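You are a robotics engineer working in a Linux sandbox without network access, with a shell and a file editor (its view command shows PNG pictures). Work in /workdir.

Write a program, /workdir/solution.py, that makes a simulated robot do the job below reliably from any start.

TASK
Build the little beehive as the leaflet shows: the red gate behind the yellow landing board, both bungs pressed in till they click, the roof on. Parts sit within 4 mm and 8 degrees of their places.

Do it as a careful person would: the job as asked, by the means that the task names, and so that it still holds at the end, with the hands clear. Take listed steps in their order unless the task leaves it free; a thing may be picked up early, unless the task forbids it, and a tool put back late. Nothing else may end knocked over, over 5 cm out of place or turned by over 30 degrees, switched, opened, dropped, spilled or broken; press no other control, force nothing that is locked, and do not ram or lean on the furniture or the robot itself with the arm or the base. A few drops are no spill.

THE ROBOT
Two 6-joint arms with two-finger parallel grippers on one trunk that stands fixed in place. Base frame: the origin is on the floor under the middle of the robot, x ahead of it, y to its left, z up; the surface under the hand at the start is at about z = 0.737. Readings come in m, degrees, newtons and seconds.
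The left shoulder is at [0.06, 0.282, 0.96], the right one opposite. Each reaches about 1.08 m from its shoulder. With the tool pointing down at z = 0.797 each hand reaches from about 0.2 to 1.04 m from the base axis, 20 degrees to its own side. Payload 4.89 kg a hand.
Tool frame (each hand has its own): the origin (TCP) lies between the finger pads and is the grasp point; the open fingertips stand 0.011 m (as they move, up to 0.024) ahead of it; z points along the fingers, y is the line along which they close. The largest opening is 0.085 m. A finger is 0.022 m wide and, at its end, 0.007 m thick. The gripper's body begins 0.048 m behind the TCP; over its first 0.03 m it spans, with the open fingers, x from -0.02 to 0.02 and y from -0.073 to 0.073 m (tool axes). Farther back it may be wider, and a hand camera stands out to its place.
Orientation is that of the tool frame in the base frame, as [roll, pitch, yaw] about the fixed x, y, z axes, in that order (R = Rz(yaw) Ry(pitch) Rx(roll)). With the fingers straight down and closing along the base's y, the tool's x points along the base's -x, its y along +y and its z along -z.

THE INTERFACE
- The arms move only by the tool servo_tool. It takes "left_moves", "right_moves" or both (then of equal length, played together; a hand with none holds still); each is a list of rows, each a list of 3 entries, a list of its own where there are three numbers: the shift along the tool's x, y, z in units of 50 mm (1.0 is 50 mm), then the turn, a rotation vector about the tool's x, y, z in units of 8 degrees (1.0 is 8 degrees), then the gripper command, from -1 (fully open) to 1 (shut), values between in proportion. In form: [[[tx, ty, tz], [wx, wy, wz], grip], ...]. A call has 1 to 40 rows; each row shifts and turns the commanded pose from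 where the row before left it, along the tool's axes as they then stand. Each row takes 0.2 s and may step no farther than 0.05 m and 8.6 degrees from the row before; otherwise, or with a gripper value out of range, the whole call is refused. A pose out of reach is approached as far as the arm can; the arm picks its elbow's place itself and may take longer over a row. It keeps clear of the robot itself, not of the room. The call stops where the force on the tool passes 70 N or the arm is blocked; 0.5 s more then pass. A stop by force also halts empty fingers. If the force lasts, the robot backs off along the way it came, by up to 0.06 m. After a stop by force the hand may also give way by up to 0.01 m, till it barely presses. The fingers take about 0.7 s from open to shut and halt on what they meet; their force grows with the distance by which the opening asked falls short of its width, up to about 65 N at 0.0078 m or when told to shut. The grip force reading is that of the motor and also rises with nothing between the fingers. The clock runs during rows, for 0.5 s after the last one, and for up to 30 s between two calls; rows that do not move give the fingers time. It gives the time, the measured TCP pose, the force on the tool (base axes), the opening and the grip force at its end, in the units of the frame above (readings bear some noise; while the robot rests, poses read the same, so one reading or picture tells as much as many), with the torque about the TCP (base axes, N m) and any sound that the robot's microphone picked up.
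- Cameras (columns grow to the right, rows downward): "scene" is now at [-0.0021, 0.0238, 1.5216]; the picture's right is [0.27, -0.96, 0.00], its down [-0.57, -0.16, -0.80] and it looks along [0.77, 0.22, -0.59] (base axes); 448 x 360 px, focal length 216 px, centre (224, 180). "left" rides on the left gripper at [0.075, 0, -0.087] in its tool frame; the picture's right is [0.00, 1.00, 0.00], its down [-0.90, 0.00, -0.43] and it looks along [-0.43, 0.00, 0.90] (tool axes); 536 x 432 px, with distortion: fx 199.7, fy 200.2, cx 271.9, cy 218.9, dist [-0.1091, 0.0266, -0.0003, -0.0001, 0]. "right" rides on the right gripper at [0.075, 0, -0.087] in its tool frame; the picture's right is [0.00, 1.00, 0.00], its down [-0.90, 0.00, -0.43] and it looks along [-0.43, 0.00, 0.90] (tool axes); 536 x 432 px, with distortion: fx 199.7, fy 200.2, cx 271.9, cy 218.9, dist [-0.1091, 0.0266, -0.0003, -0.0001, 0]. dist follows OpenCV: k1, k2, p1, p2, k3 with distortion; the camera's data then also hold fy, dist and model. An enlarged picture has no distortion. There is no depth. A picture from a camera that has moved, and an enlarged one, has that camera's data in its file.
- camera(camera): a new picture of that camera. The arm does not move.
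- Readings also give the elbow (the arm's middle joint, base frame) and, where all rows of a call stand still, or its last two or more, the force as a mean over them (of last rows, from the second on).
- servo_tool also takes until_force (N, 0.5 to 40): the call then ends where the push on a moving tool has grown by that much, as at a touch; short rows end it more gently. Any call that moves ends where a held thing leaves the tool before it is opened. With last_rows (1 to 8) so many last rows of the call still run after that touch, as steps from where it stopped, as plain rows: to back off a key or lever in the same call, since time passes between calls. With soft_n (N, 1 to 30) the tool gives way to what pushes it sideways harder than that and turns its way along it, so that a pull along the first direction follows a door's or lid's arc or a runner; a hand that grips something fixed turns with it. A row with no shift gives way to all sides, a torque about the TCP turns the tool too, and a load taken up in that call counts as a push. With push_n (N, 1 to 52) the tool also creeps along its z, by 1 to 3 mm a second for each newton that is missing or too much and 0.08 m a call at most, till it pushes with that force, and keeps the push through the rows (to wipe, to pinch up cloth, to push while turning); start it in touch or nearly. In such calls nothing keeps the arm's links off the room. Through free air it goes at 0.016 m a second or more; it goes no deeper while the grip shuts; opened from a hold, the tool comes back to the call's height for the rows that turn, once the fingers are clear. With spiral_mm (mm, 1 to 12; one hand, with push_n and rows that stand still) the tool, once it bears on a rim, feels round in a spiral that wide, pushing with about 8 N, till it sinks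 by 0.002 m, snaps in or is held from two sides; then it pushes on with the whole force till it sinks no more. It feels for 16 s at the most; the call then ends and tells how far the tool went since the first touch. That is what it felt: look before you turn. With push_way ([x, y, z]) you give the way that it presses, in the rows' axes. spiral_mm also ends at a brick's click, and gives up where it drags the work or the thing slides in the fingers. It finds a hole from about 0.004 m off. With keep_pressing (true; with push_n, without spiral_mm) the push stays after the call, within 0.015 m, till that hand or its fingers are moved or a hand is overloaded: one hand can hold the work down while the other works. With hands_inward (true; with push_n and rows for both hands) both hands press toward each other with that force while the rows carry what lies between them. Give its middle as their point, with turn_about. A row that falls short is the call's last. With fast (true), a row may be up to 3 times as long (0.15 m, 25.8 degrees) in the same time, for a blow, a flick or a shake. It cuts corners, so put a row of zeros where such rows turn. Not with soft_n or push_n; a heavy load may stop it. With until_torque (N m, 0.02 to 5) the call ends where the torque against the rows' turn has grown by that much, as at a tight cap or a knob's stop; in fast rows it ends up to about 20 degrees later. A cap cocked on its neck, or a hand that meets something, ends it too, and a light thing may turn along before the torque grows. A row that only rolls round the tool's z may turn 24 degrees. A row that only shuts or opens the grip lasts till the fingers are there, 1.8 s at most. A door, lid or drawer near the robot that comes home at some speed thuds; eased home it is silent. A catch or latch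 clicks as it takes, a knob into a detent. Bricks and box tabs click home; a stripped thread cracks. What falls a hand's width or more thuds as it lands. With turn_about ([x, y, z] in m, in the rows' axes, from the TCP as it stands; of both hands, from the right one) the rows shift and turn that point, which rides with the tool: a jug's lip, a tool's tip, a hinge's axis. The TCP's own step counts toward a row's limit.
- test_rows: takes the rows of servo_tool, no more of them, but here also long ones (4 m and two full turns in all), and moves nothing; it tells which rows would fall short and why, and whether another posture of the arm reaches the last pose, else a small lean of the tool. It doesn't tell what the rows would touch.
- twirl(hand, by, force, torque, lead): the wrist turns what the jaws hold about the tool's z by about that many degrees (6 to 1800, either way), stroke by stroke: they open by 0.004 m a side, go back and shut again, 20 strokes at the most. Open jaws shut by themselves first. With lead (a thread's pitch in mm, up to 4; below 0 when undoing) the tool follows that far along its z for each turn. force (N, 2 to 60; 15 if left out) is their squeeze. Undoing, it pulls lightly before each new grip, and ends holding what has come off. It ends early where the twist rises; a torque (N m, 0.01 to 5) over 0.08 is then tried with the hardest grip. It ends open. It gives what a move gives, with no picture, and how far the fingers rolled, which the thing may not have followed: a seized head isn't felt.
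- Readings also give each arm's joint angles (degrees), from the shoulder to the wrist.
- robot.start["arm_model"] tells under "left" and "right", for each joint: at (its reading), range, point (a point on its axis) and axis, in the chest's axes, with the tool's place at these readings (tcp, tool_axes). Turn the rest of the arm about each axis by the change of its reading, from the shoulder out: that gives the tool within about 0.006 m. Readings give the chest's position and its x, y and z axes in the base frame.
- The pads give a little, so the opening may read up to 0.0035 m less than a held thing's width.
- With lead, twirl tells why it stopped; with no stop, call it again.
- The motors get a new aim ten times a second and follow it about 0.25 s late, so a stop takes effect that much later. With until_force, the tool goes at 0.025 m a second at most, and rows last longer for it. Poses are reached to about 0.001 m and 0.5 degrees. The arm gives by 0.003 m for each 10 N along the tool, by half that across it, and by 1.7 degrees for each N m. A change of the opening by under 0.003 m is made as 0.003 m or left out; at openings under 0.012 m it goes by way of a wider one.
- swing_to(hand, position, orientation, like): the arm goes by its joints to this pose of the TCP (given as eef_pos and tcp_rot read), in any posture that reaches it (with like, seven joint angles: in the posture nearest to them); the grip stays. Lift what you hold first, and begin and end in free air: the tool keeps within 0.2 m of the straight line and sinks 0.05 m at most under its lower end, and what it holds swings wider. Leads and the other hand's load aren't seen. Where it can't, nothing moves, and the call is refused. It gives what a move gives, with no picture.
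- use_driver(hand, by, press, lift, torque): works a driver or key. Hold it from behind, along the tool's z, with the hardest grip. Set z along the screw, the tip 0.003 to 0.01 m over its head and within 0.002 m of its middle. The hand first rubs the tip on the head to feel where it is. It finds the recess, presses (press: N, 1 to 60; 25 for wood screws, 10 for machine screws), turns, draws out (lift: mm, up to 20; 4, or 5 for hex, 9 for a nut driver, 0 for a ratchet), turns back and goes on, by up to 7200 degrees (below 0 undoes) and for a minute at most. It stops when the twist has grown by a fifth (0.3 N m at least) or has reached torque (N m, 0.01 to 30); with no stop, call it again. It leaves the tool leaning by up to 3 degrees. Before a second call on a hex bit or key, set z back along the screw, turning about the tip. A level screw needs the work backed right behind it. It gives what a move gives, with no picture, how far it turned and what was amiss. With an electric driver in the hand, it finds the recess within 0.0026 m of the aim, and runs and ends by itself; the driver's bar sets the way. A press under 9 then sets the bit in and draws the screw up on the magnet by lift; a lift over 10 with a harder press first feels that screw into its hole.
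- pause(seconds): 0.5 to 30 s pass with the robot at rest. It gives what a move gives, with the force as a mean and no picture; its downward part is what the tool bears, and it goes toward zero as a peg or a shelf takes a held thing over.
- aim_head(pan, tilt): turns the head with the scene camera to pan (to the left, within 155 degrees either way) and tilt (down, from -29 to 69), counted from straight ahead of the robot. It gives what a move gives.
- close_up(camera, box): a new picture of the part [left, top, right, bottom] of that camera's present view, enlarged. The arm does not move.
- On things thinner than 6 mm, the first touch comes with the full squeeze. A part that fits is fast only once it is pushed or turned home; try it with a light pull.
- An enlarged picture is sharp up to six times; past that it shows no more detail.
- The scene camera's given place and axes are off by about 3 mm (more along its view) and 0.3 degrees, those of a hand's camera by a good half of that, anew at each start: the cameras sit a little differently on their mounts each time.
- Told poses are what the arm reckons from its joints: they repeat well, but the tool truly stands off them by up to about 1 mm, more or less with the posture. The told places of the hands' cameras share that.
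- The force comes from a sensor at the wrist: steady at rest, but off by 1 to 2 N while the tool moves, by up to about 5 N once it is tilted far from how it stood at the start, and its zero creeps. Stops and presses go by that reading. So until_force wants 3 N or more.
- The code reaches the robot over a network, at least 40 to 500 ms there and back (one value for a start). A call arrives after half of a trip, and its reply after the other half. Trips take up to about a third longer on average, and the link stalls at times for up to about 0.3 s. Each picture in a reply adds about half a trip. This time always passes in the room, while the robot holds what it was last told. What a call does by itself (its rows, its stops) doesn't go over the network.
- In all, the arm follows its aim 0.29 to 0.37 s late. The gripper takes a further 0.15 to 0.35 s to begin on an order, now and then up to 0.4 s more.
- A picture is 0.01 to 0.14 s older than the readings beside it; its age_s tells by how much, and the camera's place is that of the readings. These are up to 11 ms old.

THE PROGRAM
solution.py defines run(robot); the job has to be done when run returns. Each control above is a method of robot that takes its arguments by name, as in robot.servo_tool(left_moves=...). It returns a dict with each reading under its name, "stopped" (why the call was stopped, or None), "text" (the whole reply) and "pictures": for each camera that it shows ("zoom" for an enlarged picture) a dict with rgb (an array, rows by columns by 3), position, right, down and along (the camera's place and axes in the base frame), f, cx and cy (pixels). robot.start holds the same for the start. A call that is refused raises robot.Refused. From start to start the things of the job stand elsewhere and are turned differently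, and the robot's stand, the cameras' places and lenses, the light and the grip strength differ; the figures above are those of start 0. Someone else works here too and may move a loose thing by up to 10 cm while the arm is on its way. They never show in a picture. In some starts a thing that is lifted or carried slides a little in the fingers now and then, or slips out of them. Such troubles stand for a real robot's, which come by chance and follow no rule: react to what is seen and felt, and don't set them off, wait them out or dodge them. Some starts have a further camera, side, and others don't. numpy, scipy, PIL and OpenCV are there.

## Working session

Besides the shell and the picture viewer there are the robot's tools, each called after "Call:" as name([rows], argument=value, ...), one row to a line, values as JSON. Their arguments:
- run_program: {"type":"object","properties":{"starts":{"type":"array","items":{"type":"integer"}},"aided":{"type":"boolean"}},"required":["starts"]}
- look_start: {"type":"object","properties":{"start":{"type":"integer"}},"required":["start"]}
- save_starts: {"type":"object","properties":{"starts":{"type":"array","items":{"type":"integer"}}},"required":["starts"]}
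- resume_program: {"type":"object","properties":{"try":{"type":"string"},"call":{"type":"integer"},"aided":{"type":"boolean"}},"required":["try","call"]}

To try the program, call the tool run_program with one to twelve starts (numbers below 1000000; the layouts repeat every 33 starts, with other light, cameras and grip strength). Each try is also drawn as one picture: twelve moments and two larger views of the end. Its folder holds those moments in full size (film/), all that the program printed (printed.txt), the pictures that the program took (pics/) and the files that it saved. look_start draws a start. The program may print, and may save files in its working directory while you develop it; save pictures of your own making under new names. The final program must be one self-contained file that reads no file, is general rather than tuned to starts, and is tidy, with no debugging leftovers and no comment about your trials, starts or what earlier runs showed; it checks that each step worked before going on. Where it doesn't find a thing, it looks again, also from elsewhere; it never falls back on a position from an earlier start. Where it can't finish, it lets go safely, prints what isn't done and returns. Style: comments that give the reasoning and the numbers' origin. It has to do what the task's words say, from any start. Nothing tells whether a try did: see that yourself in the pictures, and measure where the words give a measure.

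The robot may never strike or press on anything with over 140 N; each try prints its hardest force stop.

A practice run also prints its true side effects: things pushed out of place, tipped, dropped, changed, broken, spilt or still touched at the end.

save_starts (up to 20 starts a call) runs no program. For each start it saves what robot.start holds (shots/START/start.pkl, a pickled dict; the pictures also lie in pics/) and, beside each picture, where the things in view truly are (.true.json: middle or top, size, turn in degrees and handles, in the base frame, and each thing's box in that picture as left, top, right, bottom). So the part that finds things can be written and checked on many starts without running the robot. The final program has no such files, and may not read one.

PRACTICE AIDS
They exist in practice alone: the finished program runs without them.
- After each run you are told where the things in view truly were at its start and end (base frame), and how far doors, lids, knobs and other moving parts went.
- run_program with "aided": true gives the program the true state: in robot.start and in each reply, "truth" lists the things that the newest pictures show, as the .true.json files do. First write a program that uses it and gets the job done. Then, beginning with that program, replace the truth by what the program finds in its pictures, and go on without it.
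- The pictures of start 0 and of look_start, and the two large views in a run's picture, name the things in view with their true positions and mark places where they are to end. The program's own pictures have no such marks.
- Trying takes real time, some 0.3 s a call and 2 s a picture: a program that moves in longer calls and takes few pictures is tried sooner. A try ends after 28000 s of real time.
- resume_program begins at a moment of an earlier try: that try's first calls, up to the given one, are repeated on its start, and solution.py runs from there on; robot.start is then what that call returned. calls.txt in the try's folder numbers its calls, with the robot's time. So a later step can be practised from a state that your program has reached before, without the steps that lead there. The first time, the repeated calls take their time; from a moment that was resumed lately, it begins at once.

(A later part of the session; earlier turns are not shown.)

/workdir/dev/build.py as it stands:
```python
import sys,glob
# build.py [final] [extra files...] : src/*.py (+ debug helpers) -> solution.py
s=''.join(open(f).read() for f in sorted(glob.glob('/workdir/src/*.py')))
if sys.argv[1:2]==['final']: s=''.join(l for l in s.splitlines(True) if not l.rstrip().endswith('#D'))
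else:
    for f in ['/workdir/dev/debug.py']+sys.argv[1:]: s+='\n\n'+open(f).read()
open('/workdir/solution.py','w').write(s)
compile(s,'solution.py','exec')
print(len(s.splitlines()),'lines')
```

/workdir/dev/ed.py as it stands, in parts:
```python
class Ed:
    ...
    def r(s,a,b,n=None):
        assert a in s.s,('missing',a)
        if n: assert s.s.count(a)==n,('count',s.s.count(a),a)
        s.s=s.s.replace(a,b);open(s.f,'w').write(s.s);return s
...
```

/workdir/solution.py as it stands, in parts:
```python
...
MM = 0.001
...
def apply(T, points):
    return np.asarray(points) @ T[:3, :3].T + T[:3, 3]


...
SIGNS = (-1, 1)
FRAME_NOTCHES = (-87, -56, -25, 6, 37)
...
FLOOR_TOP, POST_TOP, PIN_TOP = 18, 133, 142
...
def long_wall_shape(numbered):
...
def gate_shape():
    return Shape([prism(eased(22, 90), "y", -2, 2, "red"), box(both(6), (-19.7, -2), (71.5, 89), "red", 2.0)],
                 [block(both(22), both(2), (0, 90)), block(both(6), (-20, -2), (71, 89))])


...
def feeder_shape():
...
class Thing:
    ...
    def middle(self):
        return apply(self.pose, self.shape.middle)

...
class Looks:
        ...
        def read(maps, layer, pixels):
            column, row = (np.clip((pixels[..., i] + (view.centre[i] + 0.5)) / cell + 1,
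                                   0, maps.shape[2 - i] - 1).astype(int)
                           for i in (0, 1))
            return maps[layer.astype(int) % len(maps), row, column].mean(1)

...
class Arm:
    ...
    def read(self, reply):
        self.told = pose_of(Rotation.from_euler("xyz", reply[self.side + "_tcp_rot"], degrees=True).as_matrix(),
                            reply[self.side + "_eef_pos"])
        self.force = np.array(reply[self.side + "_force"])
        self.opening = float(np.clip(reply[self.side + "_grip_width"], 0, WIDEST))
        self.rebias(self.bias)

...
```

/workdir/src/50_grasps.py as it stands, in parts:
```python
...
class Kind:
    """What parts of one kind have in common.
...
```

```bash
cd /workdir && cat src/20_parts.py src/25_hand.py src/50_grasps.py
```

```text
# ----------------------------------------------------------------------------
# The kit. Sizes in millimetres, measured from close-ups of the parts. Every
# part has its axes as in the finished hive: x along it (the feeder at +x),
# the landing board toward -y, z up.
# ----------------------------------------------------------------------------

SIGNS = (-1, 1)
FRAME_NOTCHES = (-87, -56, -25, 6, 37)
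EXCLUDER_NOTCH, FEEDER_NOTCH = 57.8, 81.2
GATE_X = -40
BUNG_X = 75
FLOOR_TOP, POST_TOP, PIN_TOP = 18, 133, 142
CROWN_TOP = 7.8


def floor_shape():
    solids = [box(both(128), both(75), (3.8, FLOOR_TOP), "cedar"), box(both(118), both(65), (0, 3.8), "cedar"),
              box((GATE_X - 45, GATE_X + 45), (-105, -75), (8, FLOOR_TOP), "yellow", 1.5)]
    blocks = [block(both(128), both(75), (0, FLOOR_TOP)),
              block((GATE_X - 45, GATE_X + 45), (-105, -75), (8, FLOOR_TOP))]
    for i, j in itertools.product(SIGNS, SIGNS):
        # A post is a core and three lips, which leave a groove for each of two walls.
        for x, y in (((106, 128), (53, 75)), ((100, 106), (66.5, 75)),
                     ((100, 108.5), (47, 55.5)), ((119.5, 128), (47, 53))):
            solids.append(box(i * np.array(x), j * np.array(y), (FLOOR_TOP, POST_TOP), "cedar"))
        pin = i * 117, j * 64
        solids.append(Solid(circle(*pin, POST_TOP, 3.1, 8), circle(*pin, PIN_TOP, 2, 8), "wood"))
        blocks += [block((i * 100, i * 128), (j * 47, j * 75), (FLOOR_TOP, POST_TOP)),
                   block((pin[0] - 3, pin[0] + 3), (pin[1] - 3, pin[1] + 3), (POST_TOP, PIN_TOP))]
    return Shape(solids, blocks)


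def eased(half, top):
    """A board's outline with its two lower corners cut off."""
    return [(-half + 2, 0), (half - 2, 0), (half, 5), (half, top), (-half, top), (-half, 5)]


def end_wall_shape():
    return Shape([prism(eased(52, 115), "x", -5, 5, "pale")], [block(both(5), both(52), (0, 115))])


def long_wall_shape(numbered):
    solids = [prism(eased(105, 102), "y", -5, 5, "pale")]
    blocks = [block(both(105), both(5), (0, 102))]
    notches = [(x, 8.7) for x in FRAME_NOTCHES] + [(EXCLUDER_NOTCH, 3.7), (FEEDER_NOTCH, 8.7)]
    starts, ends = [-105] + [x + half for x, half in notches], [x - half for x, half in notches] + [105]
    for a, b in zip(starts, ends):
        right = [(b, 115)] if b == 105 else [(b, 112), (b - 3, 115)]
        left = [(a, 115)] if a == -105 else [(a + 3, 115), (a, 112)]
        solids.append(prism([(a, 102), (b, 102)] + right + left, "y", -5, 5, "pale"))
        blocks.append(block((a, b), both(5), (102, 115)))
    if numbered:  # the two rails that the gate runs in
        for i in SIGNS:
            solids += [box((GATE_X + i * 22.5, GATE_X + i * 28), (-10.1, -5), (17, 60), "steel", 0.5),
                       box((GATE_X + i * 18, GATE_X + i * 28), (-13.1, -10.1), (17, 60), "steel", 0.5)]
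            blocks.append(block((GATE_X + i * 18, GATE_X + i * 28), (-13.1, -5), (17, 60)))
    return Shape(solids, blocks)


def gate_shape():
    return Shape([prism(eased(22, 90), "y", -2, 2, "red"), box(both(6), (-19.7, -2), (71.5, 89), "red", 2.0)],
                 [block(both(22), both(2), (0, 90)), block(both(6), (-20, -2), (71, 89))])


def frame_shape():
    """Hanging parts have their origin in their top face."""
    bars = [(both(8), both(65.5), (-12, 0)), (both(5), both(43), (-98, -92.5))]
    bars += [(both(8), (j * 43, j * 54.5), (-98, -12)) for j in SIGNS]
    comb = both(1.5), both(43), (-92.5, -12)
    return Shape([box(*bar, "wood", 0.5) for bar in bars] + [box(*comb, "yellow")],
                 [block(*sizes) for sizes in (*bars, comb)])


def excluder_shape():
    return Shape([box(both(3), both(65.5), (-12, 0), "white", 0.5),
                  box(both(1.5), both(54), (-110, -12), "white", 0.5)],
                 [block(both(3), both(65.5), (-12, 0)), block(both(1.5), both(54), (-110, -12))])


def feeder_shape():
    rim = [(16.9, -44.7), (16.9, 44.7), (14.6, 47), (-14.6, 47)]
    solids = [prism(rim + [(-x, -y) for x, y in rim], "z", -8, 0, "green"),
              box(both(16.9), both(47), (-98.5, -8), "green", 4)]
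    for j in SIGNS:
        solids += [box(both(8), (j * 47, j * 65.5), (-12, 0), "green", 0.5),
                   box(both(8), (j * 47, j * 54.5), (-31.6, -12), "green", 0.5)]
    return Shape(solids, [block(both(17), both(47), (-98, 0)), block(both(8), both(65.5), (-12, 0)),
                          block(both(8), both(54.5), (-32, -12))])


def crown_shape():
    holes = [(i * 117, j * 64, 3.8) for i in SIGNS for j in SIGNS] + [(i * BUNG_X, 0, 11.3) for i in SIGNS]
    return Shape([box(both(128), both(75), (0, CROWN_TOP), "wood"),
                  box(both(35), both(7), (CROWN_TOP, 24), "cedar", 1.5)],
                 [block(both(128), both(75), (0, CROWN_TOP)), block(both(35), both(7), (CROWN_TOP, 24))],
                 [(x, y, z, radius, facing) for x, y, radius in holes for z, facing in ((CROWN_TOP, 1), (0, -1))])


def bung_shape():
    return Shape([Solid(circle(0, 0, 7.8, 15.85, 24), circle(0, 0, 20, 15.85, 24), "cork"),
                  Solid(circle(0, 0, 0, 9.8, 12), circle(0, 0, 7.8, 11, 12), "cork")],
                 [(turn("z", a) @ shift(z=10 * MM), np.array([14.8, 6.2, 10]) * MM) for a in (0, 45, 90, 135)])


def roof_shape():
    solids = [prism([(-82, 0), (82, 0), (82, 36.5), (0, 63.4), (-82, 36.5)], "x", -134.7, 134.7, "white"),
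              box(both(143), both(8), (66, 83), "white", 1.5)]
    blocks = [block(both(135), both(82), (0, 37)), block(both(143), both(8), (66, 83))]
    for j in SIGNS:
        solids.append(prism([(0, 63.4), (j * 93, 33), (j * 94, 37.3), (0, 68.2)], "x", -143, 143, "maroon"))
        blocks.append((shift(0, j * 45 * MM, 46 * MM) @ turn("x", -j * 18), np.array([143, 50, 7]) * MM))
    return Shape(solids, blocks)


def wall_rack_shape():
    solids = [box(both(125), both(57), (0, 8), "wood", 1.0)]
    solids += [box(both(125), (y - 3, y + 3), (8, 24), "wood", 1.0) for y in (-53.5, -36.5, -8.5, 8.5, 36.5, 53.5)]
    return Shape(solids, [block(both(125), both(57), (0, 24))])


RACK_NOTCHES = (-102, -68, -34, 0, 34, 66, 106)  # five frames, the excluder, the feeder


def frame_rack_shape():
    solids = [box((-124, 136), both(66), (0, 8), "wood", 0.5)]
    blocks = [block((-124, 136), both(66), (0, 8))]
    halves = [9.3] * 5 + [4.5, 9.3]
    starts = [-124] + [x + half for x, half in zip(RACK_NOTCHES, halves)]
    ends = [x - half for x, half in zip(RACK_NOTCHES, halves)] + [136]
    for j in SIGNS:
        y = j * 56, j * 66
        solids.append(box((-124, 136), y, (92, 114), "wood"))
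        solids += [box(x, y, (114, 122), "wood") for x in zip(starts, ends)]
        solids += [box(x, y, (8, 92), "wood", 0.5) for x in ((-124, -112), (124, 136))]
        blocks += [block((-124, 136), y, (92, 122)), block((-124, -112), y, (8, 92)), block((124, 136), y, (8, 92))]
    return Shape(solids, blocks)


def stand_shape():
    solids = [box(both(30), both(25), (0, 5), "wood", 0.5), box(both(30), both(8), (5, 8), "wood", 0.5)]
    solids += [box(both(30), (j * 2.5, j * 8), (8, 36), "wood", 0.5) for j in SIGNS]
    return Shape(solids, [block(both(30), both(25), (0, 5)), block(both(30), both(8), (5, 36))])


def leaflet_shape():
    """An A3 card that leans back by 30 degrees on a foot."""
    card = prism([(0, 0), (2, 0), (157, 262), (155, 262)], "x", -211, 211, "white")
    return Shape([card], [(shift(0, 81 * MM, 131 * MM) @ turn("x", -30.6), np.array([216, 10, 160]) * MM),
                          block(both(216), (0, 170), (0, 5))])


def place(x=0.0, y=0.0, z=0.0, yaw=0.0):
    return shift(x * MM, y * MM, z * MM) @ turn("z", yaw)


# ----------------------------------------------------------------------------
# The hand, in the tool frame
# ----------------------------------------------------------------------------

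WIDEST = 85 * MM


def tip_reach(opening):
    """How far the fingertips stand ahead of the TCP: they swing on 57 mm links, from 24 mm shut to 11 mm open."""
    link = 57 * MM
    return 24 * MM - 0.93 * (link - np.sqrt(link ** 2 - (opening / 2 - 5 * MM) ** 2))


@functools.lru_cache(maxsize=None)
def hand_shape(millimetres):
    """The hand at an opening. A pad is 7 mm thick; from 5 mm behind its tip a 6 mm backing lies on it."""
    gap, tip = millimetres / 2, tip_reach(millimetres * MM) / MM
    pads = [(both(11), (j * gap, j * (gap + 7)), (tip - 38, tip)) for j in SIGNS]
    rest = [(both(20), both(min(75, gap + 60)), (-100, -48)),
            (both(37), both(37), (-145, -98)),  # the body
            ((66, 98), both(15), (-112, -78)), ((37, 70), both(6), (-122, -98)),  # the camera and its bracket
            ((-55, -30), both(18), (-116, -80))]  # a box on the far side
    for j in SIGNS:
        rest += [(both(7.5), (j * (gap + 7), j * (gap + 11.5)), (tip - 8, tip - 5)),
                 (both(7.5), (j * (gap + 7), j * (gap + 13)), (tip - 38, tip - 8)),
                 (both(14), (j * gap, j * (gap + 31)), (tip - 50, tip - 38)),
                 (both(20), (j * gap * 0.75, j * min(75, gap + 46)), (-48, tip - 50))]
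    # The camera looks out of its own housing, so that must not hide anything from it.
    solids = [box(*sizes, "dark") for sizes in pads + rest[:2] + rest[4:]]
    return Shape(solids, [block(*sizes) for sizes in pads + rest], with_edges=False)


def fingertips_shape(opening):
    """The pads' tips, by which a hand's camera learns how it sits on its mount."""
    gap, tip = opening / MM / 2, tip_reach(opening) / MM
    half = [(11, tip - 37.5), (11, tip - 4), (9.8, tip - 1.2), (7, tip)]
    outline = half + [(-x, z) for x, z in half[::-1]]
    solids = [prism(outline, "y", j * gap, j * (gap + 7), "dark") for j in SIGNS]
    return Shape(solids, [block(both(11), both(gap + 7), (tip - 37.5, tip))])


# ----------------------------------------------------------------------------
# How each kind of part can be held, and where it belongs
# ----------------------------------------------------------------------------

def pinch(closing, tip, lean, width, cost):
    """Two grasps (camera on either side) as (tool pose in the part's frame, width, cost).

    The fingers close along a level direction (`closing`, degrees from x). The
    middle of their tips is at `tip`: (along the closing direction, across it,
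    height) in millimetres. They come from above, leaning toward +across.
    """
    T = (turn("z", closing) @ place(*tip) @ turn("x", 180 - lean) @ shift(z=-tip_reach(width * MM)))
    return [(T @ turn("z", roll), width * MM, cost) for roll in (90, -90)]


def lean_cost(lean):
    return (abs(lean) / 45) ** 2 if abs(lean) < 60 else 1.8 + (abs(lean) - 60) / 60


def edge_grasps(closing, width, half, bottom, top, depths, spots, under=True):
    """Grasps over the edges of an upright board; depths maps a grasp's depth to its cost."""
    grasps = []
    for (depth, cost), across, lean in itertools.product(depths.items(), spots, range(-60, 61, 15)):
        # Of a leaning pad, 22 mm wide with rounded corners, one corner goes deepest.
        height = top - depth + 8 * abs(np.sin(np.radians(lean)))
        grasps += pinch(closing, (0, across, height), lean, width, cost + lean_cost(lean) + (across / half) ** 2)
    depth = max(depths)
    for side, part, slant in itertools.product(SIGNS, (0.2, 0.45, 0.7), (-30, 0, 30)):
        lean = side * 90 + slant
        grasps += pinch(closing, (0, side * (half - depth), top + part * (bottom - top)),
                        lean, width, 1.5 + lean_cost(lean))
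    for part, slant in itertools.product((-0.5, 0, 0.5) if under else (), (-30, 0, 30)):
        grasps += pinch(closing, (0, part * half, bottom + depth), 180 + slant, width, 4.0)
    return grasps


def span_grasps(closing, width, tips, leans, cost, along=0):
    return [g for tip in tips for lean in leans
            for g in pinch(closing, (along, *tip), lean, width, cost + lean_cost(lean - np.mean(leans)))]


def edge_pinches(part, rng):
    """Random tool poses (in a part's frame) that come down to one of its edges, and the widths that they span."""
    shape, count = part.shape, 60000
    rows, sides = rng.integers(len(shape.points), size=count), rng.integers(2, size=count)
    faces = np.array([shape.normals_a, shape.normals_b])
    y = faces[sides, rows]  # one pad goes on one of the two faces at an edge
    inward = unit(np.cross(y, np.cross(y, faces[1 - sides, rows])))
    leans = np.radians(rng.choice([-60, -45, -30, -15, 0, 0, 0, 15, 30, 45, 60], (count, 1)))
    z = np.cos(leans) * inward + np.sin(leans) * shape.tangents[rows]
    kept = np.flatnonzero(-z @ part.pose[2, :3] > rng.uniform(-0.1, 1, count))[:12000]  # steep ones are likelier
    edges, inward, y, z = shape.points[rows[kept]], inward[kept], y[kept], z[kept]
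    spans = np.arange(0, 72, 0.5) * MM  # the other pad goes on a face by which a line from there leaves the part
    inside = np.array([shape.holds(edges + 2 * MM * inward - (span + 0.25 * MM) * y) for span in spans])
    widths = spans[1 + ((inside[:-1] & ~inside[1:]) * rng.random(inside[1:].shape)).argmax(0)]
    x = np.cross(y, z)
    tcp = edges + rng.uniform(-9, 9, (len(x), 1)) * MM * x - widths[:, None] / 2 * y - tip_reach(widths)[:, None] * z
    poses = np.tile(np.eye(4), (len(x), 1, 1))
    poses[:, :3] = np.stack([x, y, z, tcp], -1)
    return poses, widths


def makeshift_grasps(part, around, rng):
    """Grasps over whichever edges a fallen part has free of the boxes around it, as (pose, width, cost)."""
    shape, grasps = part.shape, []
    poses, widths = edge_pinches(part, rng)
    pad = np.array(list(itertools.product(range(-10, 11, 2), [0], range(-25, 0, 2)))) * MM  # a point for each 4 mm^2
    for width in np.unique(widths[widths > 2.5 * MM]):
        left, hand = poses[widths == width][:2000], hand_shape(round(width / MM) + 3)
        for depth in (22, 16, 12, 8, 6, 4, 1):  # each goes as deep as it can
            tools = left @ shift(z=depth * MM)
            free = shape_gaps(hand, tools, (shape.block_poses, shape.block_halves), 2 * MM) > MM
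            free[free] = shape_gaps(hand, part.pose @ tools[free], around, 2 * MM) > 1.5 * MM
            left = left[~free]
            for tool in tools[free]:
                pads = np.array([apply(tool, pad + (0, j * (width / 2 - 0.5 * MM), tip_reach(width))) for j in SIGNS])
                touching = shape.holds(pads).all(0)
                if touching.sum() > 6:
                    lever = np.linalg.norm(pads[:, touching].mean((0, 1)) - shape.middle)
                    lean = 1 + part.pose[2] @ tool[:, 2]
                    grasps.append((tool, width, 2 + 10 / np.sqrt(touching.sum()) + lever / 0.1 + 2 * lean))
    return sorted(grasps, key=lambda grasp: grasp[2] + rng.uniform(0, 2))[:400]


HOVER = 30 * MM  # a part is brought this far above its guides; the posts' pins take 12 mm of that


class Kind:
    """What parts of one kind have in common.

    travel: how far above its seat the part first meets its guides.
    narrows: heights above the seat where it enters further guides.
    turns: the turns about z under which it looks and fits the same.
    passable: whether two hands have room on it at once.
    tight: whether it is a push fit, which binds as soon as it enters.
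    slide: how far above its seat it is guided well enough to be let go.
    before: how far in front of its seat it hovers, to keep off a wall behind it.
    strays: whether it could pass by its guides without a touch being felt.
    """

    def __init__(self, shape, grasps, travel, narrows=(), turns=(0, 180), passable=True,
                 tight=False, slide=13, before=0, strays=False):
        self.shape, self.turns, self.passable, self.tight, self.strays = shape, turns, passable, tight, strays
        self.travel, self.slide = travel * MM, slide * MM
        self.hover = shift(0, -before * MM, self.travel + HOVER)
        self.narrows = [self.travel] + [n * MM for n in narrows]
        poses, widths, costs = (np.array(column) for column in zip(*grasps))
        free = np.zeros(len(poses), bool)
        for width in np.unique(widths):  # only the pads may touch the part
            rows = widths == width
            free[rows] = shape_gaps(hand_shape(round(width / MM) + 2), poses[rows],
                                    (shape.block_poses, shape.block_halves), 2 * MM) > 0.5 * MM
        self.grasps, self.widths, self.costs = poses[free], widths[free], costs[free]

    def blindness(self, grasps):
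        """0 to 1: a hand's camera that stands right over the part cannot see how its lower end meets the guides."""
        eyes = (grasps @ np.array([75 * MM, 0, -87 * MM, 1]))[:, :2]
        return ramp(np.maximum(self.shape.low[:2] - eyes, eyes - self.shape.high[:2]).max(1), 30 * MM, 10 * MM)


def kinds_of_parts():
    wall = {26: 0.0, 20: 0.4}
    # In the hive the outermost frame and the feeder leave the fingers little
    # room, so there are shallow grasps too.
    bar = {19: 0.0, 12: 0.5, 9: 1.0}
    slants = range(-45, 46, 15)
    long_grasps = edge_grasps(90, 10, 105, 0, 115, wall, (-86, -71, -47, -22, 0, 22, 41, 71, 86))
    # Held by two of its teeth, a long wall lets the hand lean across it, which adds much reach.
    long_grasps += [g for lean in (15, 30, 60) for side in SIGNS for g in pinch(
        0, (6, -side * 15, 110.4) if lean == 60 else (6, 0, 103.5 + lean / 10),
        side * lean, 44.6, 1.3 + lean_cost(lean))]
    bar_spots = range(-48, 49, 12)
    # At each lean the pads cover as much of the gate's knob as they can without touching its plate.
    tips = {45: (-24.5, 85), 30: (-22.2, 80), 15: (-19.2, 75), 0: (-15, 71),
            -15: (-13.7, 72), -30: (-12.7, 73), -45: (-11, 74), -60: (-8.7, 75)}
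    knob = [g for lean, tip in tips.items() for g in pinch(0, (0, *tip), lean, 12, lean_cost(lean + 15) / 2)]
    # A gate that lies is taken by its long edges, from whichever face is up; on edge, it is taken by its faces.
    heights = range(15, 76, 10)
    lying = [g for depth, cost in ((8, 2.0), (4, 2.5), (1, 3.2)) for side in SIGNS
             for g in span_grasps(0, 44, [(-side * depth, z) for z in heights], [side * 90 + s for s in slants], cost)]
    lying += [(T, width, cost + 1) for T, width, cost in edge_grasps(90, 4, 22, 0, 90, {19: 0.0}, ())]
    feeder = edge_grasps(0, 34, 47, -98, 0, {19: 0.0, 12: 0.5, 9: 1.0}, range(-32, 33, 8))
    posts = [g for closing in range(0, 360, 90) for side in SIGNS for lean in slants for g in pinch(
        closing, (61, side * 114, 108) if closing % 180 else (114, side * 61, 108), lean, 28, lean_cost(lean))]

    def by_handle(height, width, leans, weight, closings=(90,)):
        return [g for closing in closings for lean in leans for g in pinch(
            closing, (0, 0, height + 11 * abs(np.sin(np.radians(lean)))), lean, width, weight * lean_cost(lean))]

    return {
        "hive floor": Kind(floor_shape(), posts, 0),
        "end wall": Kind(end_wall_shape(), edge_grasps(0, 10, 52, 0, 115, wall, range(-36, 37, 9)),
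                         POST_TOP - FLOOR_TOP),
        "plain long wall": Kind(long_wall_shape(False), long_grasps, POST_TOP - FLOOR_TOP, turns=(0,)),
        "numbered long wall": Kind(long_wall_shape(True), long_grasps, POST_TOP - FLOOR_TOP, turns=(0,)),
        "gate": Kind(gate_shape(), knob + lying, 60, turns=(0,), slide=22, before=12, strays=True),
        "frame": Kind(frame_shape(), edge_grasps(0, 16, 54.5, -98, 0, bar, bar_spots, under=False), 99, (13,)),
        "excluder": Kind(excluder_shape(), edge_grasps(0, 6, 54, -110, 0, bar, bar_spots, under=False), 111, (13,)),
        "feeder": Kind(feeder_shape(), feeder, 99, (33, 13)),
        "crown board": Kind(crown_shape(), by_handle(9.5, 14, slants, 1), PIN_TOP - POST_TOP, passable=False),
        "bung": Kind(bung_shape(), by_handle(9, 31.7, (-30, -15, 0, 15, 30), 3, range(0, 180, 15)), CROWN_TOP,
                     turns=tuple(range(0, 360, 30)), passable=False, tight=True),
        "roof": Kind(roof_shape(), by_handle(68.5, 16, slants, 2), 26, passable=False),
    }


HANGING = FLOOR_TOP + 113.6  # a 12 mm bar in a notch whose bottom is 101.6 mm up the wall
ROOF_SEAT = 123.5  # its skirt reaches down past the crown board

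# The leaflet's steps: (part, its pose in the hive, the parts that guide it there)
STEPS = ([("end wall", place(i * 114, 0, FLOOR_TOP), ["hive floor"]) for i in SIGNS]
         + [("plain long wall", place(0, 61, FLOOR_TOP), ["hive floor"]),
            ("numbered long wall", place(0, -61, FLOOR_TOP), ["hive floor"]),
            ("gate", place(GATE_X, -68.5, FLOOR_TOP), ["numbered long wall"])]
         + [(name, place(x, 0, HANGING), ["plain long wall", "numbered long wall"])
            for name, x in zip(["frame"] * 5 + ["excluder", "feeder"], [*FRAME_NOTCHES, EXCLUDER_NOTCH, FEEDER_NOTCH])]
         + [("crown board", place(z=POST_TOP), ["hive floor"])]
         + [("bung", place(i * BUNG_X, 0, POST_TOP), ["crown board"]) for i in SIGNS]
         + [("roof", place(z=ROOF_SEAT), ["hive floor"])])
```

```bash
cd /workdir && cat dev/ed.py && cat > tmp/e14.py <<'EOF'
exec(open('/workdir/dev/ed.py').read())
e=Ed('50_grasps')
e.r('''    strays: whether it could pass by its guides without a touch being felt.
''','''    strays: whether it could pass by its guides without a touch being felt.
    pads: the spots (x, y) on its top that fingertips can press without sinking into a hollow and sticking there.
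''')
e.r('''tight=False, slide=13, before=0, strays=False):
''','''tight=False, slide=13, before=0, strays=False, spots=((0, 0),)):
''')
e.r('''    pads: the spots (x, y) on its top that fingertips can press without sinking into a hollow and sticking there.
''','''    spots: where (x, y) fingertips can press on its top without sinking into a hollow and sticking there.
''')
e.r('''        self.narrows = [self.travel] + [n * MM for n in narrows]
''','''        self.narrows = [self.travel] + [n * MM for n in narrows]
        self.spots = np.array([(x * MM, y * MM, shape.high[2]) for x, y in spots])
''')
e.r('''        "plain long wall": Kind(long_wall_shape(False), long_grasps, POST_TOP - FLOOR_TOP, turns=(0,)),
        "numbered long wall": Kind(long_wall_shape(True), long_grasps, POST_TOP - FLOOR_TOP, turns=(0,)),
        "gate": Kind(gate_shape(), knob + lying, 60, turns=(0,), slide=22, before=12, strays=True),
''','''        "plain long wall": Kind(long_wall_shape(False), long_grasps, POST_TOP - FLOOR_TOP, turns=(0,), spots=tooth),
        "numbered long wall": Kind(long_wall_shape(True), long_grasps, POST_TOP - FLOOR_TOP, turns=(0,), spots=tooth),
        "gate": Kind(gate_shape(), knob + lying, 60, turns=(0,), slide=22, before=12, strays=True, spots=[(0, -9)]),
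''')
e.r('''    bar_spots = range(-48, 49, 12)
''','''    tooth = [(np.mean(FRAME_NOTCHES[2:4]), 0)]
    bar_spots = range(-48, 49, 12)
''')
e.r('''Kind(feeder_shape(), feeder, 99, (33, 13)),''','''Kind(feeder_shape(), feeder, 99, (33, 13), spots=[(0, j * 58) for j in SIGNS]),''')
e=Ed('80_planner')
e.r('''        """The arm and tool pose with which shut fingertips stand most nearly upright on the middle of a part's top."""
        top = apply(part.pose, (*part.shape.middle[:2], part.shape.high[2]))
''','''        """The arm and tool pose with which shut fingertips stand most nearly upright on a part's highest spot."""
        top = max(apply(part.pose, part.kind.spots), key=lambda spot: spot[2])
''')
EOF
python3 tmp/e14.py && python3 dev/build.py final && awk 'length>120' solution.py; grep -nE "note\(|snap\(|moved\(|studied\(|open\(|pickle|#D" solution.py; grep -n "spots" src/50_grasps.py
```

```text
class Ed:
    def __init__(s,f): s.f='/workdir/src/'+f+'.py';s.s=open(s.f).read()
    def r(s,a,b,n=None):
        assert a in s.s,('missing',a)
        if n: assert s.s.count(a)==n,('count',s.s.count(a),a)
        s.s=s.s.replace(a,b);open(s.f,'w').write(s.s);return s
    def between(s,a,b,new):
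        i=s.s.index(a);j=s.s.index(b,i+1) if b else len(s.s)
        s.s=s.s[:i]+new+s.s[j:];open(s.f,'w').write(s.s);return s
2681 lines
22:def edge_grasps(closing, width, half, bottom, top, depths, spots, under=True):
25:    for (depth, cost), across, lean in itertools.product(depths.items(), spots, range(-60, 61, 15)):
101:    spots: where (x, y) fingertips can press on its top without sinking into a hollow and sticking there.
105:                 tight=False, slide=13, before=0, strays=False, spots=((0, 0),)):
110:        self.spots = np.array([(x * MM, y * MM, shape.high[2]) for x, y in spots])
137:    bar_spots = range(-48, 49, 12)
159:        "plain long wall": Kind(long_wall_shape(False), long_grasps, POST_TOP - FLOOR_TOP, turns=(0,), spots=tooth),
160:        "numbered long wall": Kind(long_wall_shape(True), long_grasps, POST_TOP - FLOOR_TOP, turns=(0,), spots=tooth),
161:        "gate": Kind(gate_shape(), knob + lying, 60, turns=(0,), slide=22, before=12, strays=True, spots=[(0, -9)]),
162:        "frame": Kind(frame_shape(), edge_grasps(0, 16, 54.5, -98, 0, bar, bar_spots, under=False), 99, (13,)),
163:        "excluder": Kind(excluder_shape(), edge_grasps(0, 6, 54, -110, 0, bar, bar_spots, under=False), 111, (13,)),
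164:        "feeder": Kind(feeder_shape(), feeder, 99, (33, 13), spots=[(0, j * 58) for j in SIGNS]),
```

```bash
cd /workdir && cat src/60_robot.py src/70_room.py
```

```text
# ----------------------------------------------------------------------------
# The robot: cameras and arms
# ----------------------------------------------------------------------------

class Setback(Exception):
    """A step did not work out; the job looks again and plans anew."""

    def __init__(self, why, lost=None):
        super().__init__(why)
        self.lost = lost  # a thing whose place is no longer known


def told_pose(picture):
    axes = np.c_[picture["right"], picture["down"], picture["along"]]
    return pose_of(Rotation.from_matrix(axes).as_matrix(), picture["position"])


class Camera:
    SHARPEST = 6  # enlargement past which no detail is gained

    def __init__(self, body, name, doubt, arm=None):
        picture = body.robot.start["pictures"][name]
        self.body, self.name, self.doubt, self.arm = body, name, doubt, arm
        self.size = np.array(picture["rgb"].shape[1::-1])
        self.f, self.centre = picture["f"], np.array([picture["cx"], picture["cy"]])
        self.k1, self.k2 = picture.get("dist", (0, 0))[:2]
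        self.mount = inverse(self.holder) @ told_pose(picture)

    @property
    def holder(self):
        return self.arm.pose if self.arm else np.eye(4)

    @property
    def pose(self):
        return self.holder @ self.mount

    def adopt(self, view, doubt):
        """Take over the corrected pose of a view that was taken from where the camera is now."""
        self.mount, self.doubt = inverse(self.holder) @ view.pose, doubt

    def pixels(self, points):
        local = apply(inverse(self.pose), points)
        flat = local[:, :2] / np.maximum(local[:, 2:], 0.02)
        r2 = np.minimum(dots(flat, flat), 4)[:, None]
        return np.clip(flat * (1 + self.k1 * r2 + self.k2 * r2 ** 2) * self.f + self.centre, 0, self.size)

    def look(self, points, tiles=1):
        """An enlarged view that holds the points, put together from tiles x tiles pictures."""
        pixels = self.pixels(points)
        low, high = pixels.min(0), pixels.max(0)
        share = np.clip(1.1 * ((high - low) / self.size).max(), tiles / self.SHARPEST, 1)
        size = (share * self.size / tiles).astype(int)
        corner = np.clip((low + high - tiles * size) / 2, 0, self.size - tiles * size).astype(int)
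        first, *rest = (self._enlarge(corner + size * tile, size) for tile in np.ndindex(tiles, tiles))
        height, width = first["rgb"].shape[:2]
        whole = cv2.copyMakeBorder(first["rgb"], 0, (tiles - 1) * height, 0, (tiles - 1) * width, cv2.BORDER_CONSTANT)
        for picture in rest:
            k = first["f"] / picture["f"]  # with a distorting lens the tiles come at different scales
            warp = np.array([[k, 0, first["cx"] - k * picture["cx"]], [0, k, first["cy"] - k * picture["cy"]]])
            cv2.warpAffine(picture["rgb"], warp, whole.shape[1::-1], whole, borderMode=cv2.BORDER_TRANSPARENT)
        view = View(dict(first, rgb=whole), self.pose, self.doubt.copy(), self.body.visible_parts(self.arm))
        view.arms, view.own = [(a.pose, a.opening) for a in self.body.arms], self.body.arms.index(self.arm) if self.arm else None  #D
        return view

    def _enlarge(self, corner, size):
        edges = [int(v) for v in (*corner, *(corner + size))]
        return self.body.call("close_up", camera=self.name, box=edges)["pictures"]["zoom"]


@functools.lru_cache(maxsize=None)
def rod_shape(length, radius):
    return Shape([Solid(circle(0, 0, -radius, radius, 8), circle(0, 0, length + radius, radius, 8), "white")],
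                 [block(both(radius), both(radius), (-radius, length + radius))], with_edges=False)


class Arm:
    def __init__(self, body, side):
        self.body, self.side = body, side
        start = body.robot.start
        self.linkage = Linkage(np.add(start["chest position"], start["arm_model"][side]["point"][0]))
        self.outward = np.sign(self.linkage.base[1])
        # Parked here, the arm hides nothing of the table from the head and leaves the other arm room.
        self.parking = shift(0.5, 0.55 * self.outward, 1.17) @ turn("y", 180)
        self.held = self.hold = self.width = None  # the part in the fingers, its pose in the tool frame, its width
        self.bias = np.zeros(6)  # the step from the told pose to where the pictures put the tool
        self.asked = WIDEST
        self.read(start)
        self.camera = Camera(body, side, spread(2, 2, 0.2, 0.2), self)

    def read(self, reply):
        self.told = pose_of(Rotation.from_euler("xyz", reply[self.side + "_tcp_rot"], degrees=True).as_matrix(),
                            reply[self.side + "_eef_pos"])
        self.force = np.array(reply[self.side + "_force"])
        self.opening = float(np.clip(reply[self.side + "_grip_width"], 0, WIDEST))
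        self.rebias(self.bias)

    def rebias(self, bias):
        self.bias = bias
        self.pose = nudge(bias, self.told[:3, 3]) @ self.told
        if self.held:
            self.held.pose = self.pose @ self.hold

    def locate(self, view):
        """Take the tool's pose, and with it the hold, from a fitted view of its camera."""
        pose = view.pose @ inverse(self.camera.mount)
        if self.held:
            self.hold = inverse(pose) @ self.held.pose
        self.rebias(step_between(self.told, pose, self.told[:3, 3]))

    def take(self, part, grasp):
        self.held, self.hold, self.width = part, inverse(grasp), self.opening
        part.carrier, part.pose, part.handled = self, self.pose @ self.hold, True

    def calibrate_camera(self, rng):
        """The camera sits up to 3 mm off its told place; the fingertips in its picture show by how much."""
        tips = Thing("fingertips", fingertips_shape(self.opening), self.pose)
        view = self.camera.look(tips.corners)
        view.robot_parts = []
        align_view(view, [tips], [], 1.7, rng)
        refine([([tips], spread(0.05, 0.05, 0.01, 0.01))], [view], [], (0.6, 0.4, 0.3, 0.2))
        note('tips', self.side, agreement([tips], [view], []), (inverse(self.pose) @ view.pose)[:3, 3] * 1000); snap('tips', [view], [tips])  #D
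        if agreement([tips], [view], [])[0] > 0.4:
            self.camera.adopt(view, spread(1, 1, 0.2, 0.2))

    def hand(self, pose=None):
        return Thing("hand", hand_shape(round(self.opening / MM)), self.pose if pose is None else pose)

    def limbs(self, pose=None):
        return [Thing("link", rod_shape(round(np.linalg.norm(b - a) / MM), round(radius / MM)),
                      pose_of(frame_along(b - a), a))
                for a, b, radius in self.linkage.links(self.pose if pose is None else pose)]

    def follow(self, poses, rest=0, **options):
        """Lead the tool through the poses, then let it rest for some rows. Returns why it stopped early, or None.

        Rows count from the measured pose, so that the arm's steady sag does not add up.
        """
        told = np.array([nudge(-self.bias, T[:3, 3]) @ T for T in (self.pose, *poses)])
        grip = float(1 - 2 * self.asked / WIDEST)
        rows = [[(T[:3, 3] / 0.05).tolist(),
                 (Rotation.from_matrix(T[:3, :3]).as_rotvec(degrees=True) / 8).tolist(), grip]
                for T in inverse(told[:-1]) @ told[1:]] + [[[0, 0, 0], [0, 0, 0], grip]] * rest
        for first in range(0, len(rows), 40):
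            reply = self.body.call("servo_tool", **{self.side + "_moves": rows[first:first + 40]}, **options)
            self.body.hear(reply)
            moved(self, poses, len(rows), options, reply)  #D
            if self.held and self.opening < 0.5 * self.width:
                part, self.held = self.held, None
                part.fallen = True
                raise Setback(f"the {part.name} slipped out of the fingers", part)
            if reply["stopped"]:
                return reply["stopped"]
        return None

    def glide(self, target, stride=15 * MM, **options):
        return self.follow(line(self.pose, target, stride), rest=1, **options)

    def settle(self, target, point):
        """Go to a pose close by so that a point (tool frame) comes as near to its place as it can.

        The arm moves in whole millimetres and half degrees. So it is turned
        first, and what the turn leaves at the point is made up by whole steps.
        """
        for _ in range(3):
            far, angle = apart(self.pose, target)
            if far > 2 * MM or angle > 0.35:
                self.glide(target, 4 * MM)
        for _ in range(2):
            miss = (apply(target, point) - apply(self.pose, point)) / MM
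            if np.abs(miss[:2]).max() > 0.55:
                self.glide(shift(*np.rint(miss) * MM) @ self.pose)

    def set_fingers(self, opening):
        self.asked = float(np.clip(opening, 0, WIDEST))
        self.follow([], rest=3)


class Body:
    """The robot's arms and cameras."""

    def __init__(self, robot):
        self.robot, self.clicks = robot, 0
        self.arms = [Arm(self, "left"), Arm(self, "right")]
        self.head = Camera(self, "scene", spread(4, 4, 0.35, 0.35))

    def call(self, control, **arguments):
        try:
            return getattr(self.robot, control)(**arguments)
        except self.robot.Refused as why:
            raise Setback(f"{control} was refused: {why}") from why

    def hear(self, reply):
        for arm in self.arms:
            arm.read(reply)
        self.clicks += any(word in reply["text"] for word in ("snap", "click"))

    def other(self, arm):
        return self.arms[arm is self.arms[0]]

    def visible_parts(self, seen_from):
        """The parts of the robot that may hide something from a hand's camera, or from the head's."""
        return [part for arm in self.arms for part in [arm.hand()] + ([] if arm is seen_from else arm.limbs())]


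# ----------------------------------------------------------------------------
# What is known of the things on the table
# ----------------------------------------------------------------------------

STANDING = spread(3, 0.3, 0.03, 1.5)  # doubt about a thing that stands on the table
RACKED = spread(1, 0.3, 0.4, 0.4)  # about a part in its rack
LOOSE = spread(2, 2, 1.5, 1.5)  # about any other part
PLAY = spread(0.7, 0.2, 0.3, 0.3)  # about a wall in its grooves, or the crown board on its pins
SEEN = 0.5  # a thing counts as seen where this share of its outline is borne out
FOUND = 0.4  # and as found where that share, times the share of its faces with the right colour, is this large


class Part(Thing):
    def __init__(self, name, kind, pose, carrier=None):
        super().__init__(name, kind.shape, pose)
        self.kind, self.carrier = kind, carrier
        self.store, self.stored = carrier, pose  # the rack that it comes in, and its pose there
        self.home, self.anchors = None, []  # its pose in the hive, and the parts there that guide it
        self.handled = False  # whether it has been in the fingers
        self.fallen = False  # whether it may lie anyhow
        self.clicked = False  # whether it was heard to snap in since it was last let go

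    @property
    def hangs(self):
        return len(self.anchors) > 1

    def trouble(self, what):
        """A setback with this part. A fallen one may lie otherwise than it seemed, so it is searched for anew."""
        return Setback(f"the {self.name} {what}", self if self.fallen and not self.carrier else None)

    def seat(self):
        """Where it belongs: upright, under the mouth of its guides as they stand now."""
        mouth = shift(z=self.shape.low[2] + self.kind.travel)
        mean = np.mean([anchor.pose @ inverse(anchor.home) @ self.home @ mouth for anchor in self.anchors], axis=0)
        return shift(*mean[:3, 3]) @ turn("z", heading(mean)) @ inverse(mouth)

    def misfit(self):
        """How its top, which shows best, is off its seat: (metres sideways, metres up, degrees)."""
        seat, top = self.seat(), (*self.shape.middle[:2], self.shape.high[2])
        off = apply(self.pose, top) - apply(seat, top)
        if self.name == "bung":  # it is round
            angle = np.degrees(np.arccos(min(self.pose[2, 2], 1)))
        elif self.hangs and self.pose[2, 2] > 0.9:  # below its bar, which is all that shows, it hangs plumb
            angle = np.degrees(np.arccos(min(abs(self.pose[:3, 1] @ seat[:3, 1]), 1)))
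        else:
            angle = min(apart(seat @ turn("z", a), self.pose)[1] for a in self.kind.turns)
        return np.hypot(*off[:2]), off[2], angle

    def surroundings(self):
        """Points around the mouth of its guides."""
        low, high = self.shape.low - 25 * MM, self.shape.high + 25 * MM
        return apply(self.seat(), [(x, y, self.shape.low[2] + self.kind.travel)
                                   for x in (low[0], high[0]) for y in (low[1], high[1])])


class Room:
    def __init__(self, body):
        self.body, self.rng = body, np.random.default_rng(0)
        kinds = kinds_of_parts()
        self.wall_rack, self.frame_rack, self.stand, self.leaflet = fixtures = [
            Thing(name, shape, place()) for name, shape in (
                ("wall rack", wall_rack_shape()), ("frame rack", frame_rack_shape()),
                ("gate's stand", stand_shape()), ("leaflet", leaflet_shape()))]
        self.floor = Part("hive floor", kinds["hive floor"], place())
        self.floor.home = place()
        kit = [("end wall", place(i * 68, 45, 8, 90), self.wall_rack) for i in SIGNS]
        kit += [("plain long wall", place(0, 0, 8), self.wall_rack),
                ("numbered long wall", place(0, -45, 8), self.wall_rack),
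                ("gate", place(z=8), self.stand)]
        kit += [(name, place(x, 0, 126), self.frame_rack)
                for name, x in zip(["frame"] * 5 + ["excluder", "feeder"], RACK_NOTCHES)]
        kit += [(name, place(), None) for name in ("crown board", "bung", "bung", "roof")]
        self.parts = [Part(name, kinds[name], pose, carrier) for name, pose, carrier in kit]
        self.everything = [self.floor, *fixtures, *self.parts]
        self.unseen, self.last_poses = set(self.everything), {}
        self.leads = []  # (missing thing, point at which to look for it), the likeliest first
        self.trunk = Thing("trunk", Shape([box((-300, 150), both(200), (0, 1700), "dark")],
                                          [block((-300, 150), both(200), (0, 1700))], with_edges=False), place())
        self.table = self.gate_spot = None

    def named(self, name):
        return [part for part in self.parts if part.name == name]

    def assign(self, name, home, guides):
        """The next part of this name, told where it belongs."""
        part = next(part for part in self.named(name) if part.home is None)
        part.home, part.anchors = home, [thing for thing in self.everything if thing.name in guides]
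        return part

    def lose(self, thing):
        thing.carrier, self.last_poses[thing] = None, thing.pose
        self.leads.append((thing, thing.middle))
        self.unseen |= set(self.group(thing))

    def known(self, without=()):
        return [thing for thing in self.everything if thing not in self.unseen and thing not in without]

    def group(self, base, without=()):
        """A thing with all that stands in it."""
        return [base] + [part for part in self.parts if part.carrier is base and part not in without]

    def level(self, base):
        """Stand a thing square on the table, so that small errors in height and tilt do not add up."""
        put(self.group(base), shift(*base.pose[:2, 3], self.table.height) @ turn("z", heading(base.pose)))

    def obstacles(self, without=()):
        return self.known(without) + [self.table.thing, self.trunk]

    def overview(self):
        """The head's view of all that the arms can reach, and a little more."""
        corners = [(x, y, z) for x in (0.4, 1.2) for y in (-0.5, 0.8) for z in (0.74, 0.8)]
        return self.body.head.look(np.array(corners), tiles=2)

    def bases(self):
        """The things that stand by themselves; the large first, since what they explain is left out after them."""
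        things = [self.wall_rack, self.frame_rack, *self.named("roof"), self.floor, *self.named("crown board"),
                  self.leaflet, *self.named("gate"), self.stand, *self.parts]
        return [thing for thing in dict.fromkeys(things) if thing.carrier is None]

    def check(self, things, view):
        """Give up as lost those of the things on the table that a view does not show where they were."""
        for base in self.bases():
            if base in things:
                group, before = self.group(base), base.pose
                doubt = LOOSE if base in self.parts else STANDING
                refine([(group, doubt / 2)], [view], self.known(), (1.5, 0.8), fixed_views=True)
                share, length = agreement(group, [view], self.known())
                if share < 0.55: note('still', base.name, round(share, 2), round(length, 2))  #D
                put(group, before)
                if share < SEEN and length > 0.5 * base.shape.radius:
                    self.lose(base)

    def find_missing(self, views, near=None):
        gate = self.named("gate")[0]
        for base in self.bases():
            if base in self.unseen:
                found = self._find(self.group(base), views, near)
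                with_gate = base is self.stand is gate.carrier
                if with_gate and not (found and colour_share([gate], views, self.known()) > 0.6):
                    gate.carrier = None  # it has been left beside its stand, or leaning on it
                    self.unseen |= {gate, self.stand}
                    self._find([gate], views, near)
                    self.gate_spot = gate.middle
                    self.leads.insert(0, (self.stand, gate.middle))
                    self._find([self.stand], views, near)
        snap('stock', views, self.known())  #D

    def _find(self, things, views, near):
        """Search for things that stand together. Returns whether they were found."""
        first = things[0]
        if first is self.stand and near is None:
            near = self.gate_spot  # bare, the stand looks like any piece of wood
        fit, carrier, fallen = search(things, views, self.known(), self.table, self.rng, near=near), None, False
        if first in self.parts:
            fit, carrier = self._find_anyhow(things, views, near, fit)
            fallen = first.fallen or fit.pose[2, 2] < 0.98
        put(things, fit.pose)
        # A fallen thing has more ways to suit a picture by chance, and one view cannot tell how it leans.
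        sure = fit.quality > FOUND + 0.1 and len(views) > 1 if fallen else fit.quality > FOUND
        note('find', first.name, sure, round(fit.quality, 2), 'fallen' * int(fallen), carrier and carrier.name, first.middle * 1000, first.pose[2, :3])  #D
        if sure:
            first.carrier, first.fallen = carrier, fallen and not carrier
            self.unseen -= set(things)
        elif len(views) == 1:
            self.leads.insert(0 if fit.quality > 0.7 else len(self.leads), (first, first.middle))
        return sure

    def _find_anyhow(self, things, views, near, fit):
        """Better a standing part's fit, if it rather lies or is in its rack or the hive. Returns (fit, carrier)."""
        part, known, carrier = things[0], self.known(), None
        for base, pose in ((part.store, part.stored), (self.floor, part.home)):
            if base in known and pose is not None:
                seated = best_of(things, [base.pose @ pose], views, known, LOOSE / 2, self.rng)
                if seated.quality > FOUND and seated.weight > 0.8 * fit.weight:
                    fit, carrier = seated, base
        if fit.quality < 0.7 or len(views) > 1:
            put(things, self.last_poses.get(part, part.pose))
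            lying = search(things, views, known, self.table, self.rng, fallen=True, near=near)
            if 0.8 * lying.weight > fit.weight:
                fit, carrier = lying, None
        return fit, carrier

    def measure_height(self, base, view):
        """Fit a thing, found by the head at a guessed height, to a hand's view. Returns whether it was seen."""
        things, start, results = self.group(base), base.pose, []
        ray = base.middle - self.body.head.pose[:3, 3]
        for rise in np.linspace(-15, 15, 5) * MM:
            put(things, shift(*ray / ray[2] * rise) @ start)
            align(things, [view], self.known(), spread(5, 3, 0.02, 0.7), self.rng)
            refine([(things, spread(3, 3, 0.2, 1))], [view], self.known(), fixed_views=True)
            results.append((agreement(things, [view], self.known())[0], base.pose))
        share, pose = max(results, key=lambda result: result[0])
        note('height', base.name, [round(float(r[0]), 2) for r in results], pose[:3, 3] * 1000)  #D
        put(things, pose if share > SEEN else start)
        return share > SEEN

    def calibrate_head(self, bases, hand_views, head_views):
        """Find the table's height and the head camera's true pose from things that hands and head have both seen."""
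        self.table.height = np.median([base.pose[2, 3] for base in bases])
        shifts = []
        for base, view in zip(bases, head_views):
            self.level(base)
            align_view(view, self.group(base), self.known(), 6, self.rng)
            shifts.append(view.eye - view.told[:3, 3])
        for view in head_views:
            view.pose, view.doubt = shift(*np.median(shifts, axis=0)) @ view.told, head_views[0].doubt
        refine([(self.group(base), STANDING) for base in bases], hand_views + head_views, self.known(),
               (3.0, 2.5, 2.0, 1.5, 1.0, 0.7, 0.5, 0.4))
        note('head', np.array(shifts).ravel() * 1000, six(step_between(head_views[0].told, head_views[0].pose, head_views[0].eye)), self.table.height, [[round(float(agreement(self.group(b), [v], self.known())[0]), 2) for v in vs] for b, *vs in zip(bases, hand_views, head_views)])  #D
        self.body.head.adopt(head_views[0], spread(1, 1, 0.03, 0.03))

    def study(self, arms, part, base, points, earlier=()):
        """Fit a part, and the rack or hive at which it is, to new close-ups from these arms and the head.

        The arms learn from this where they truly stand. Raises Setback if either is not
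        seen. Returns the hands' views, which can be passed in again while nothing moves.
        """
        for arm in arms:
            arm.rebias(np.zeros(6))
        views = [*(arm.camera.look(points) for arm in arms), *earlier, self.body.head.look(points)]
        known = self.known()
        if base:
            self.level(base)
        for t in known: t.before = t.pose  #D
        bodies = [(self.group(part), LOOSE if part.handled or not base else RACKED)]
        bodies += [(self.group(base, [part]), STANDING)] if base else []
        expected = part.pose
        self._lock_on(bodies, views, known)
        if part.carrier in arms and agreement([part], views, known)[0] < 0.72:
            share, fitted, part.pose = agreement([part], views, known)[0], part.pose, expected
            part.pose = search_in_hand(part, part.carrier.pose, views, self.known([part]), self.rng).pose
            if agreement([part], views, known)[0] < share + 0.12:  # only a clear gain shows that it has slid
                part.pose = fitted
        guides = [anchor for anchor in part.anchors if base and anchor.carrier is base]
        priors = [things[0].pose for things, _ in bodies] + [base.pose @ guide.home for guide in guides]
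        if guides:
            bodies[1:] = [(self.group(base, [part, *guides]), STANDING)] + [([guide], PLAY) for guide in guides]
        refine(bodies, views, known, (0.8, 0.5, 0.35, 0.3, 0.3), priors)
        studied(self, arms, part, base, views, [agreement(things, views, known)[0] for things, _ in bodies[:2]], refine.cov)  #D
        for things, _ in bodies[1::-1]:
            if max(agreement(some, views, known)[0] for some in (things, things[:1])) < SEEN:
                if part.carrier in arms:
                    part.pose = expected
                raise Setback(f"the {things[0].name} is not where it was",
                              None if things[0].carrier in arms else things[0])
        mistaken = part.fallen and not base and self._try_twins(part, views)
        for arm, view in zip(arms, views):
            arm.locate(view)
        if mistaken:
            raise Setback(f"the {part.name} is the other way round")
        return views[:-1]

    def _try_twins(self, part, views):
        """Turn a part over in the mind if that suits the views better. Returns whether it does."""
        pose, known = part.pose, self.known()
        others = twins(part.shape, pose)[:1 if 180 in part.kind.turns else 3]
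        own, other = (best_of([part], poses, views, known, LOOSE / 3, self.rng) for poses in ([pose], others))
        part.pose = other.pose if other.weight > 1.05 * own.weight else pose
        return part.pose is not pose

    def _lock_on(self, bodies, views, known):
        """Bring bodies and views close enough together for a plain fit."""
        for things, doubt in bodies[::-1]:
            start, results = things[0].pose, []
            for width in (0, 1, 3):
                put(things, start)
                wide = doubt * max(width, 1)
                if width:
                    align(things, views, known, wide, self.rng)
                poses = [view.pose for view in views]
                refine([(things, wide)], views, known, (2.0, 1.4, 1.0, 0.6), fixed_views=things is not bodies[-1][0])
                results.append((agreement(things, views, known)[0] - 0.01 * width, things[0].pose,
                                [v.pose for v in views]))
                for view, pose in zip(views, poses):
                    view.pose = pose
                if results[-1][0] > (0.9, 0.75, 0, 0)[width]:
                    break
            note('lock', things[0].name, [round(float(r[0]), 2) for r in results])  #D
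            _, pose, poses = max(results, key=lambda result: result[0])
            put(things, pose)
            for view, pose in zip(views, poses):
                view.pose = pose
```

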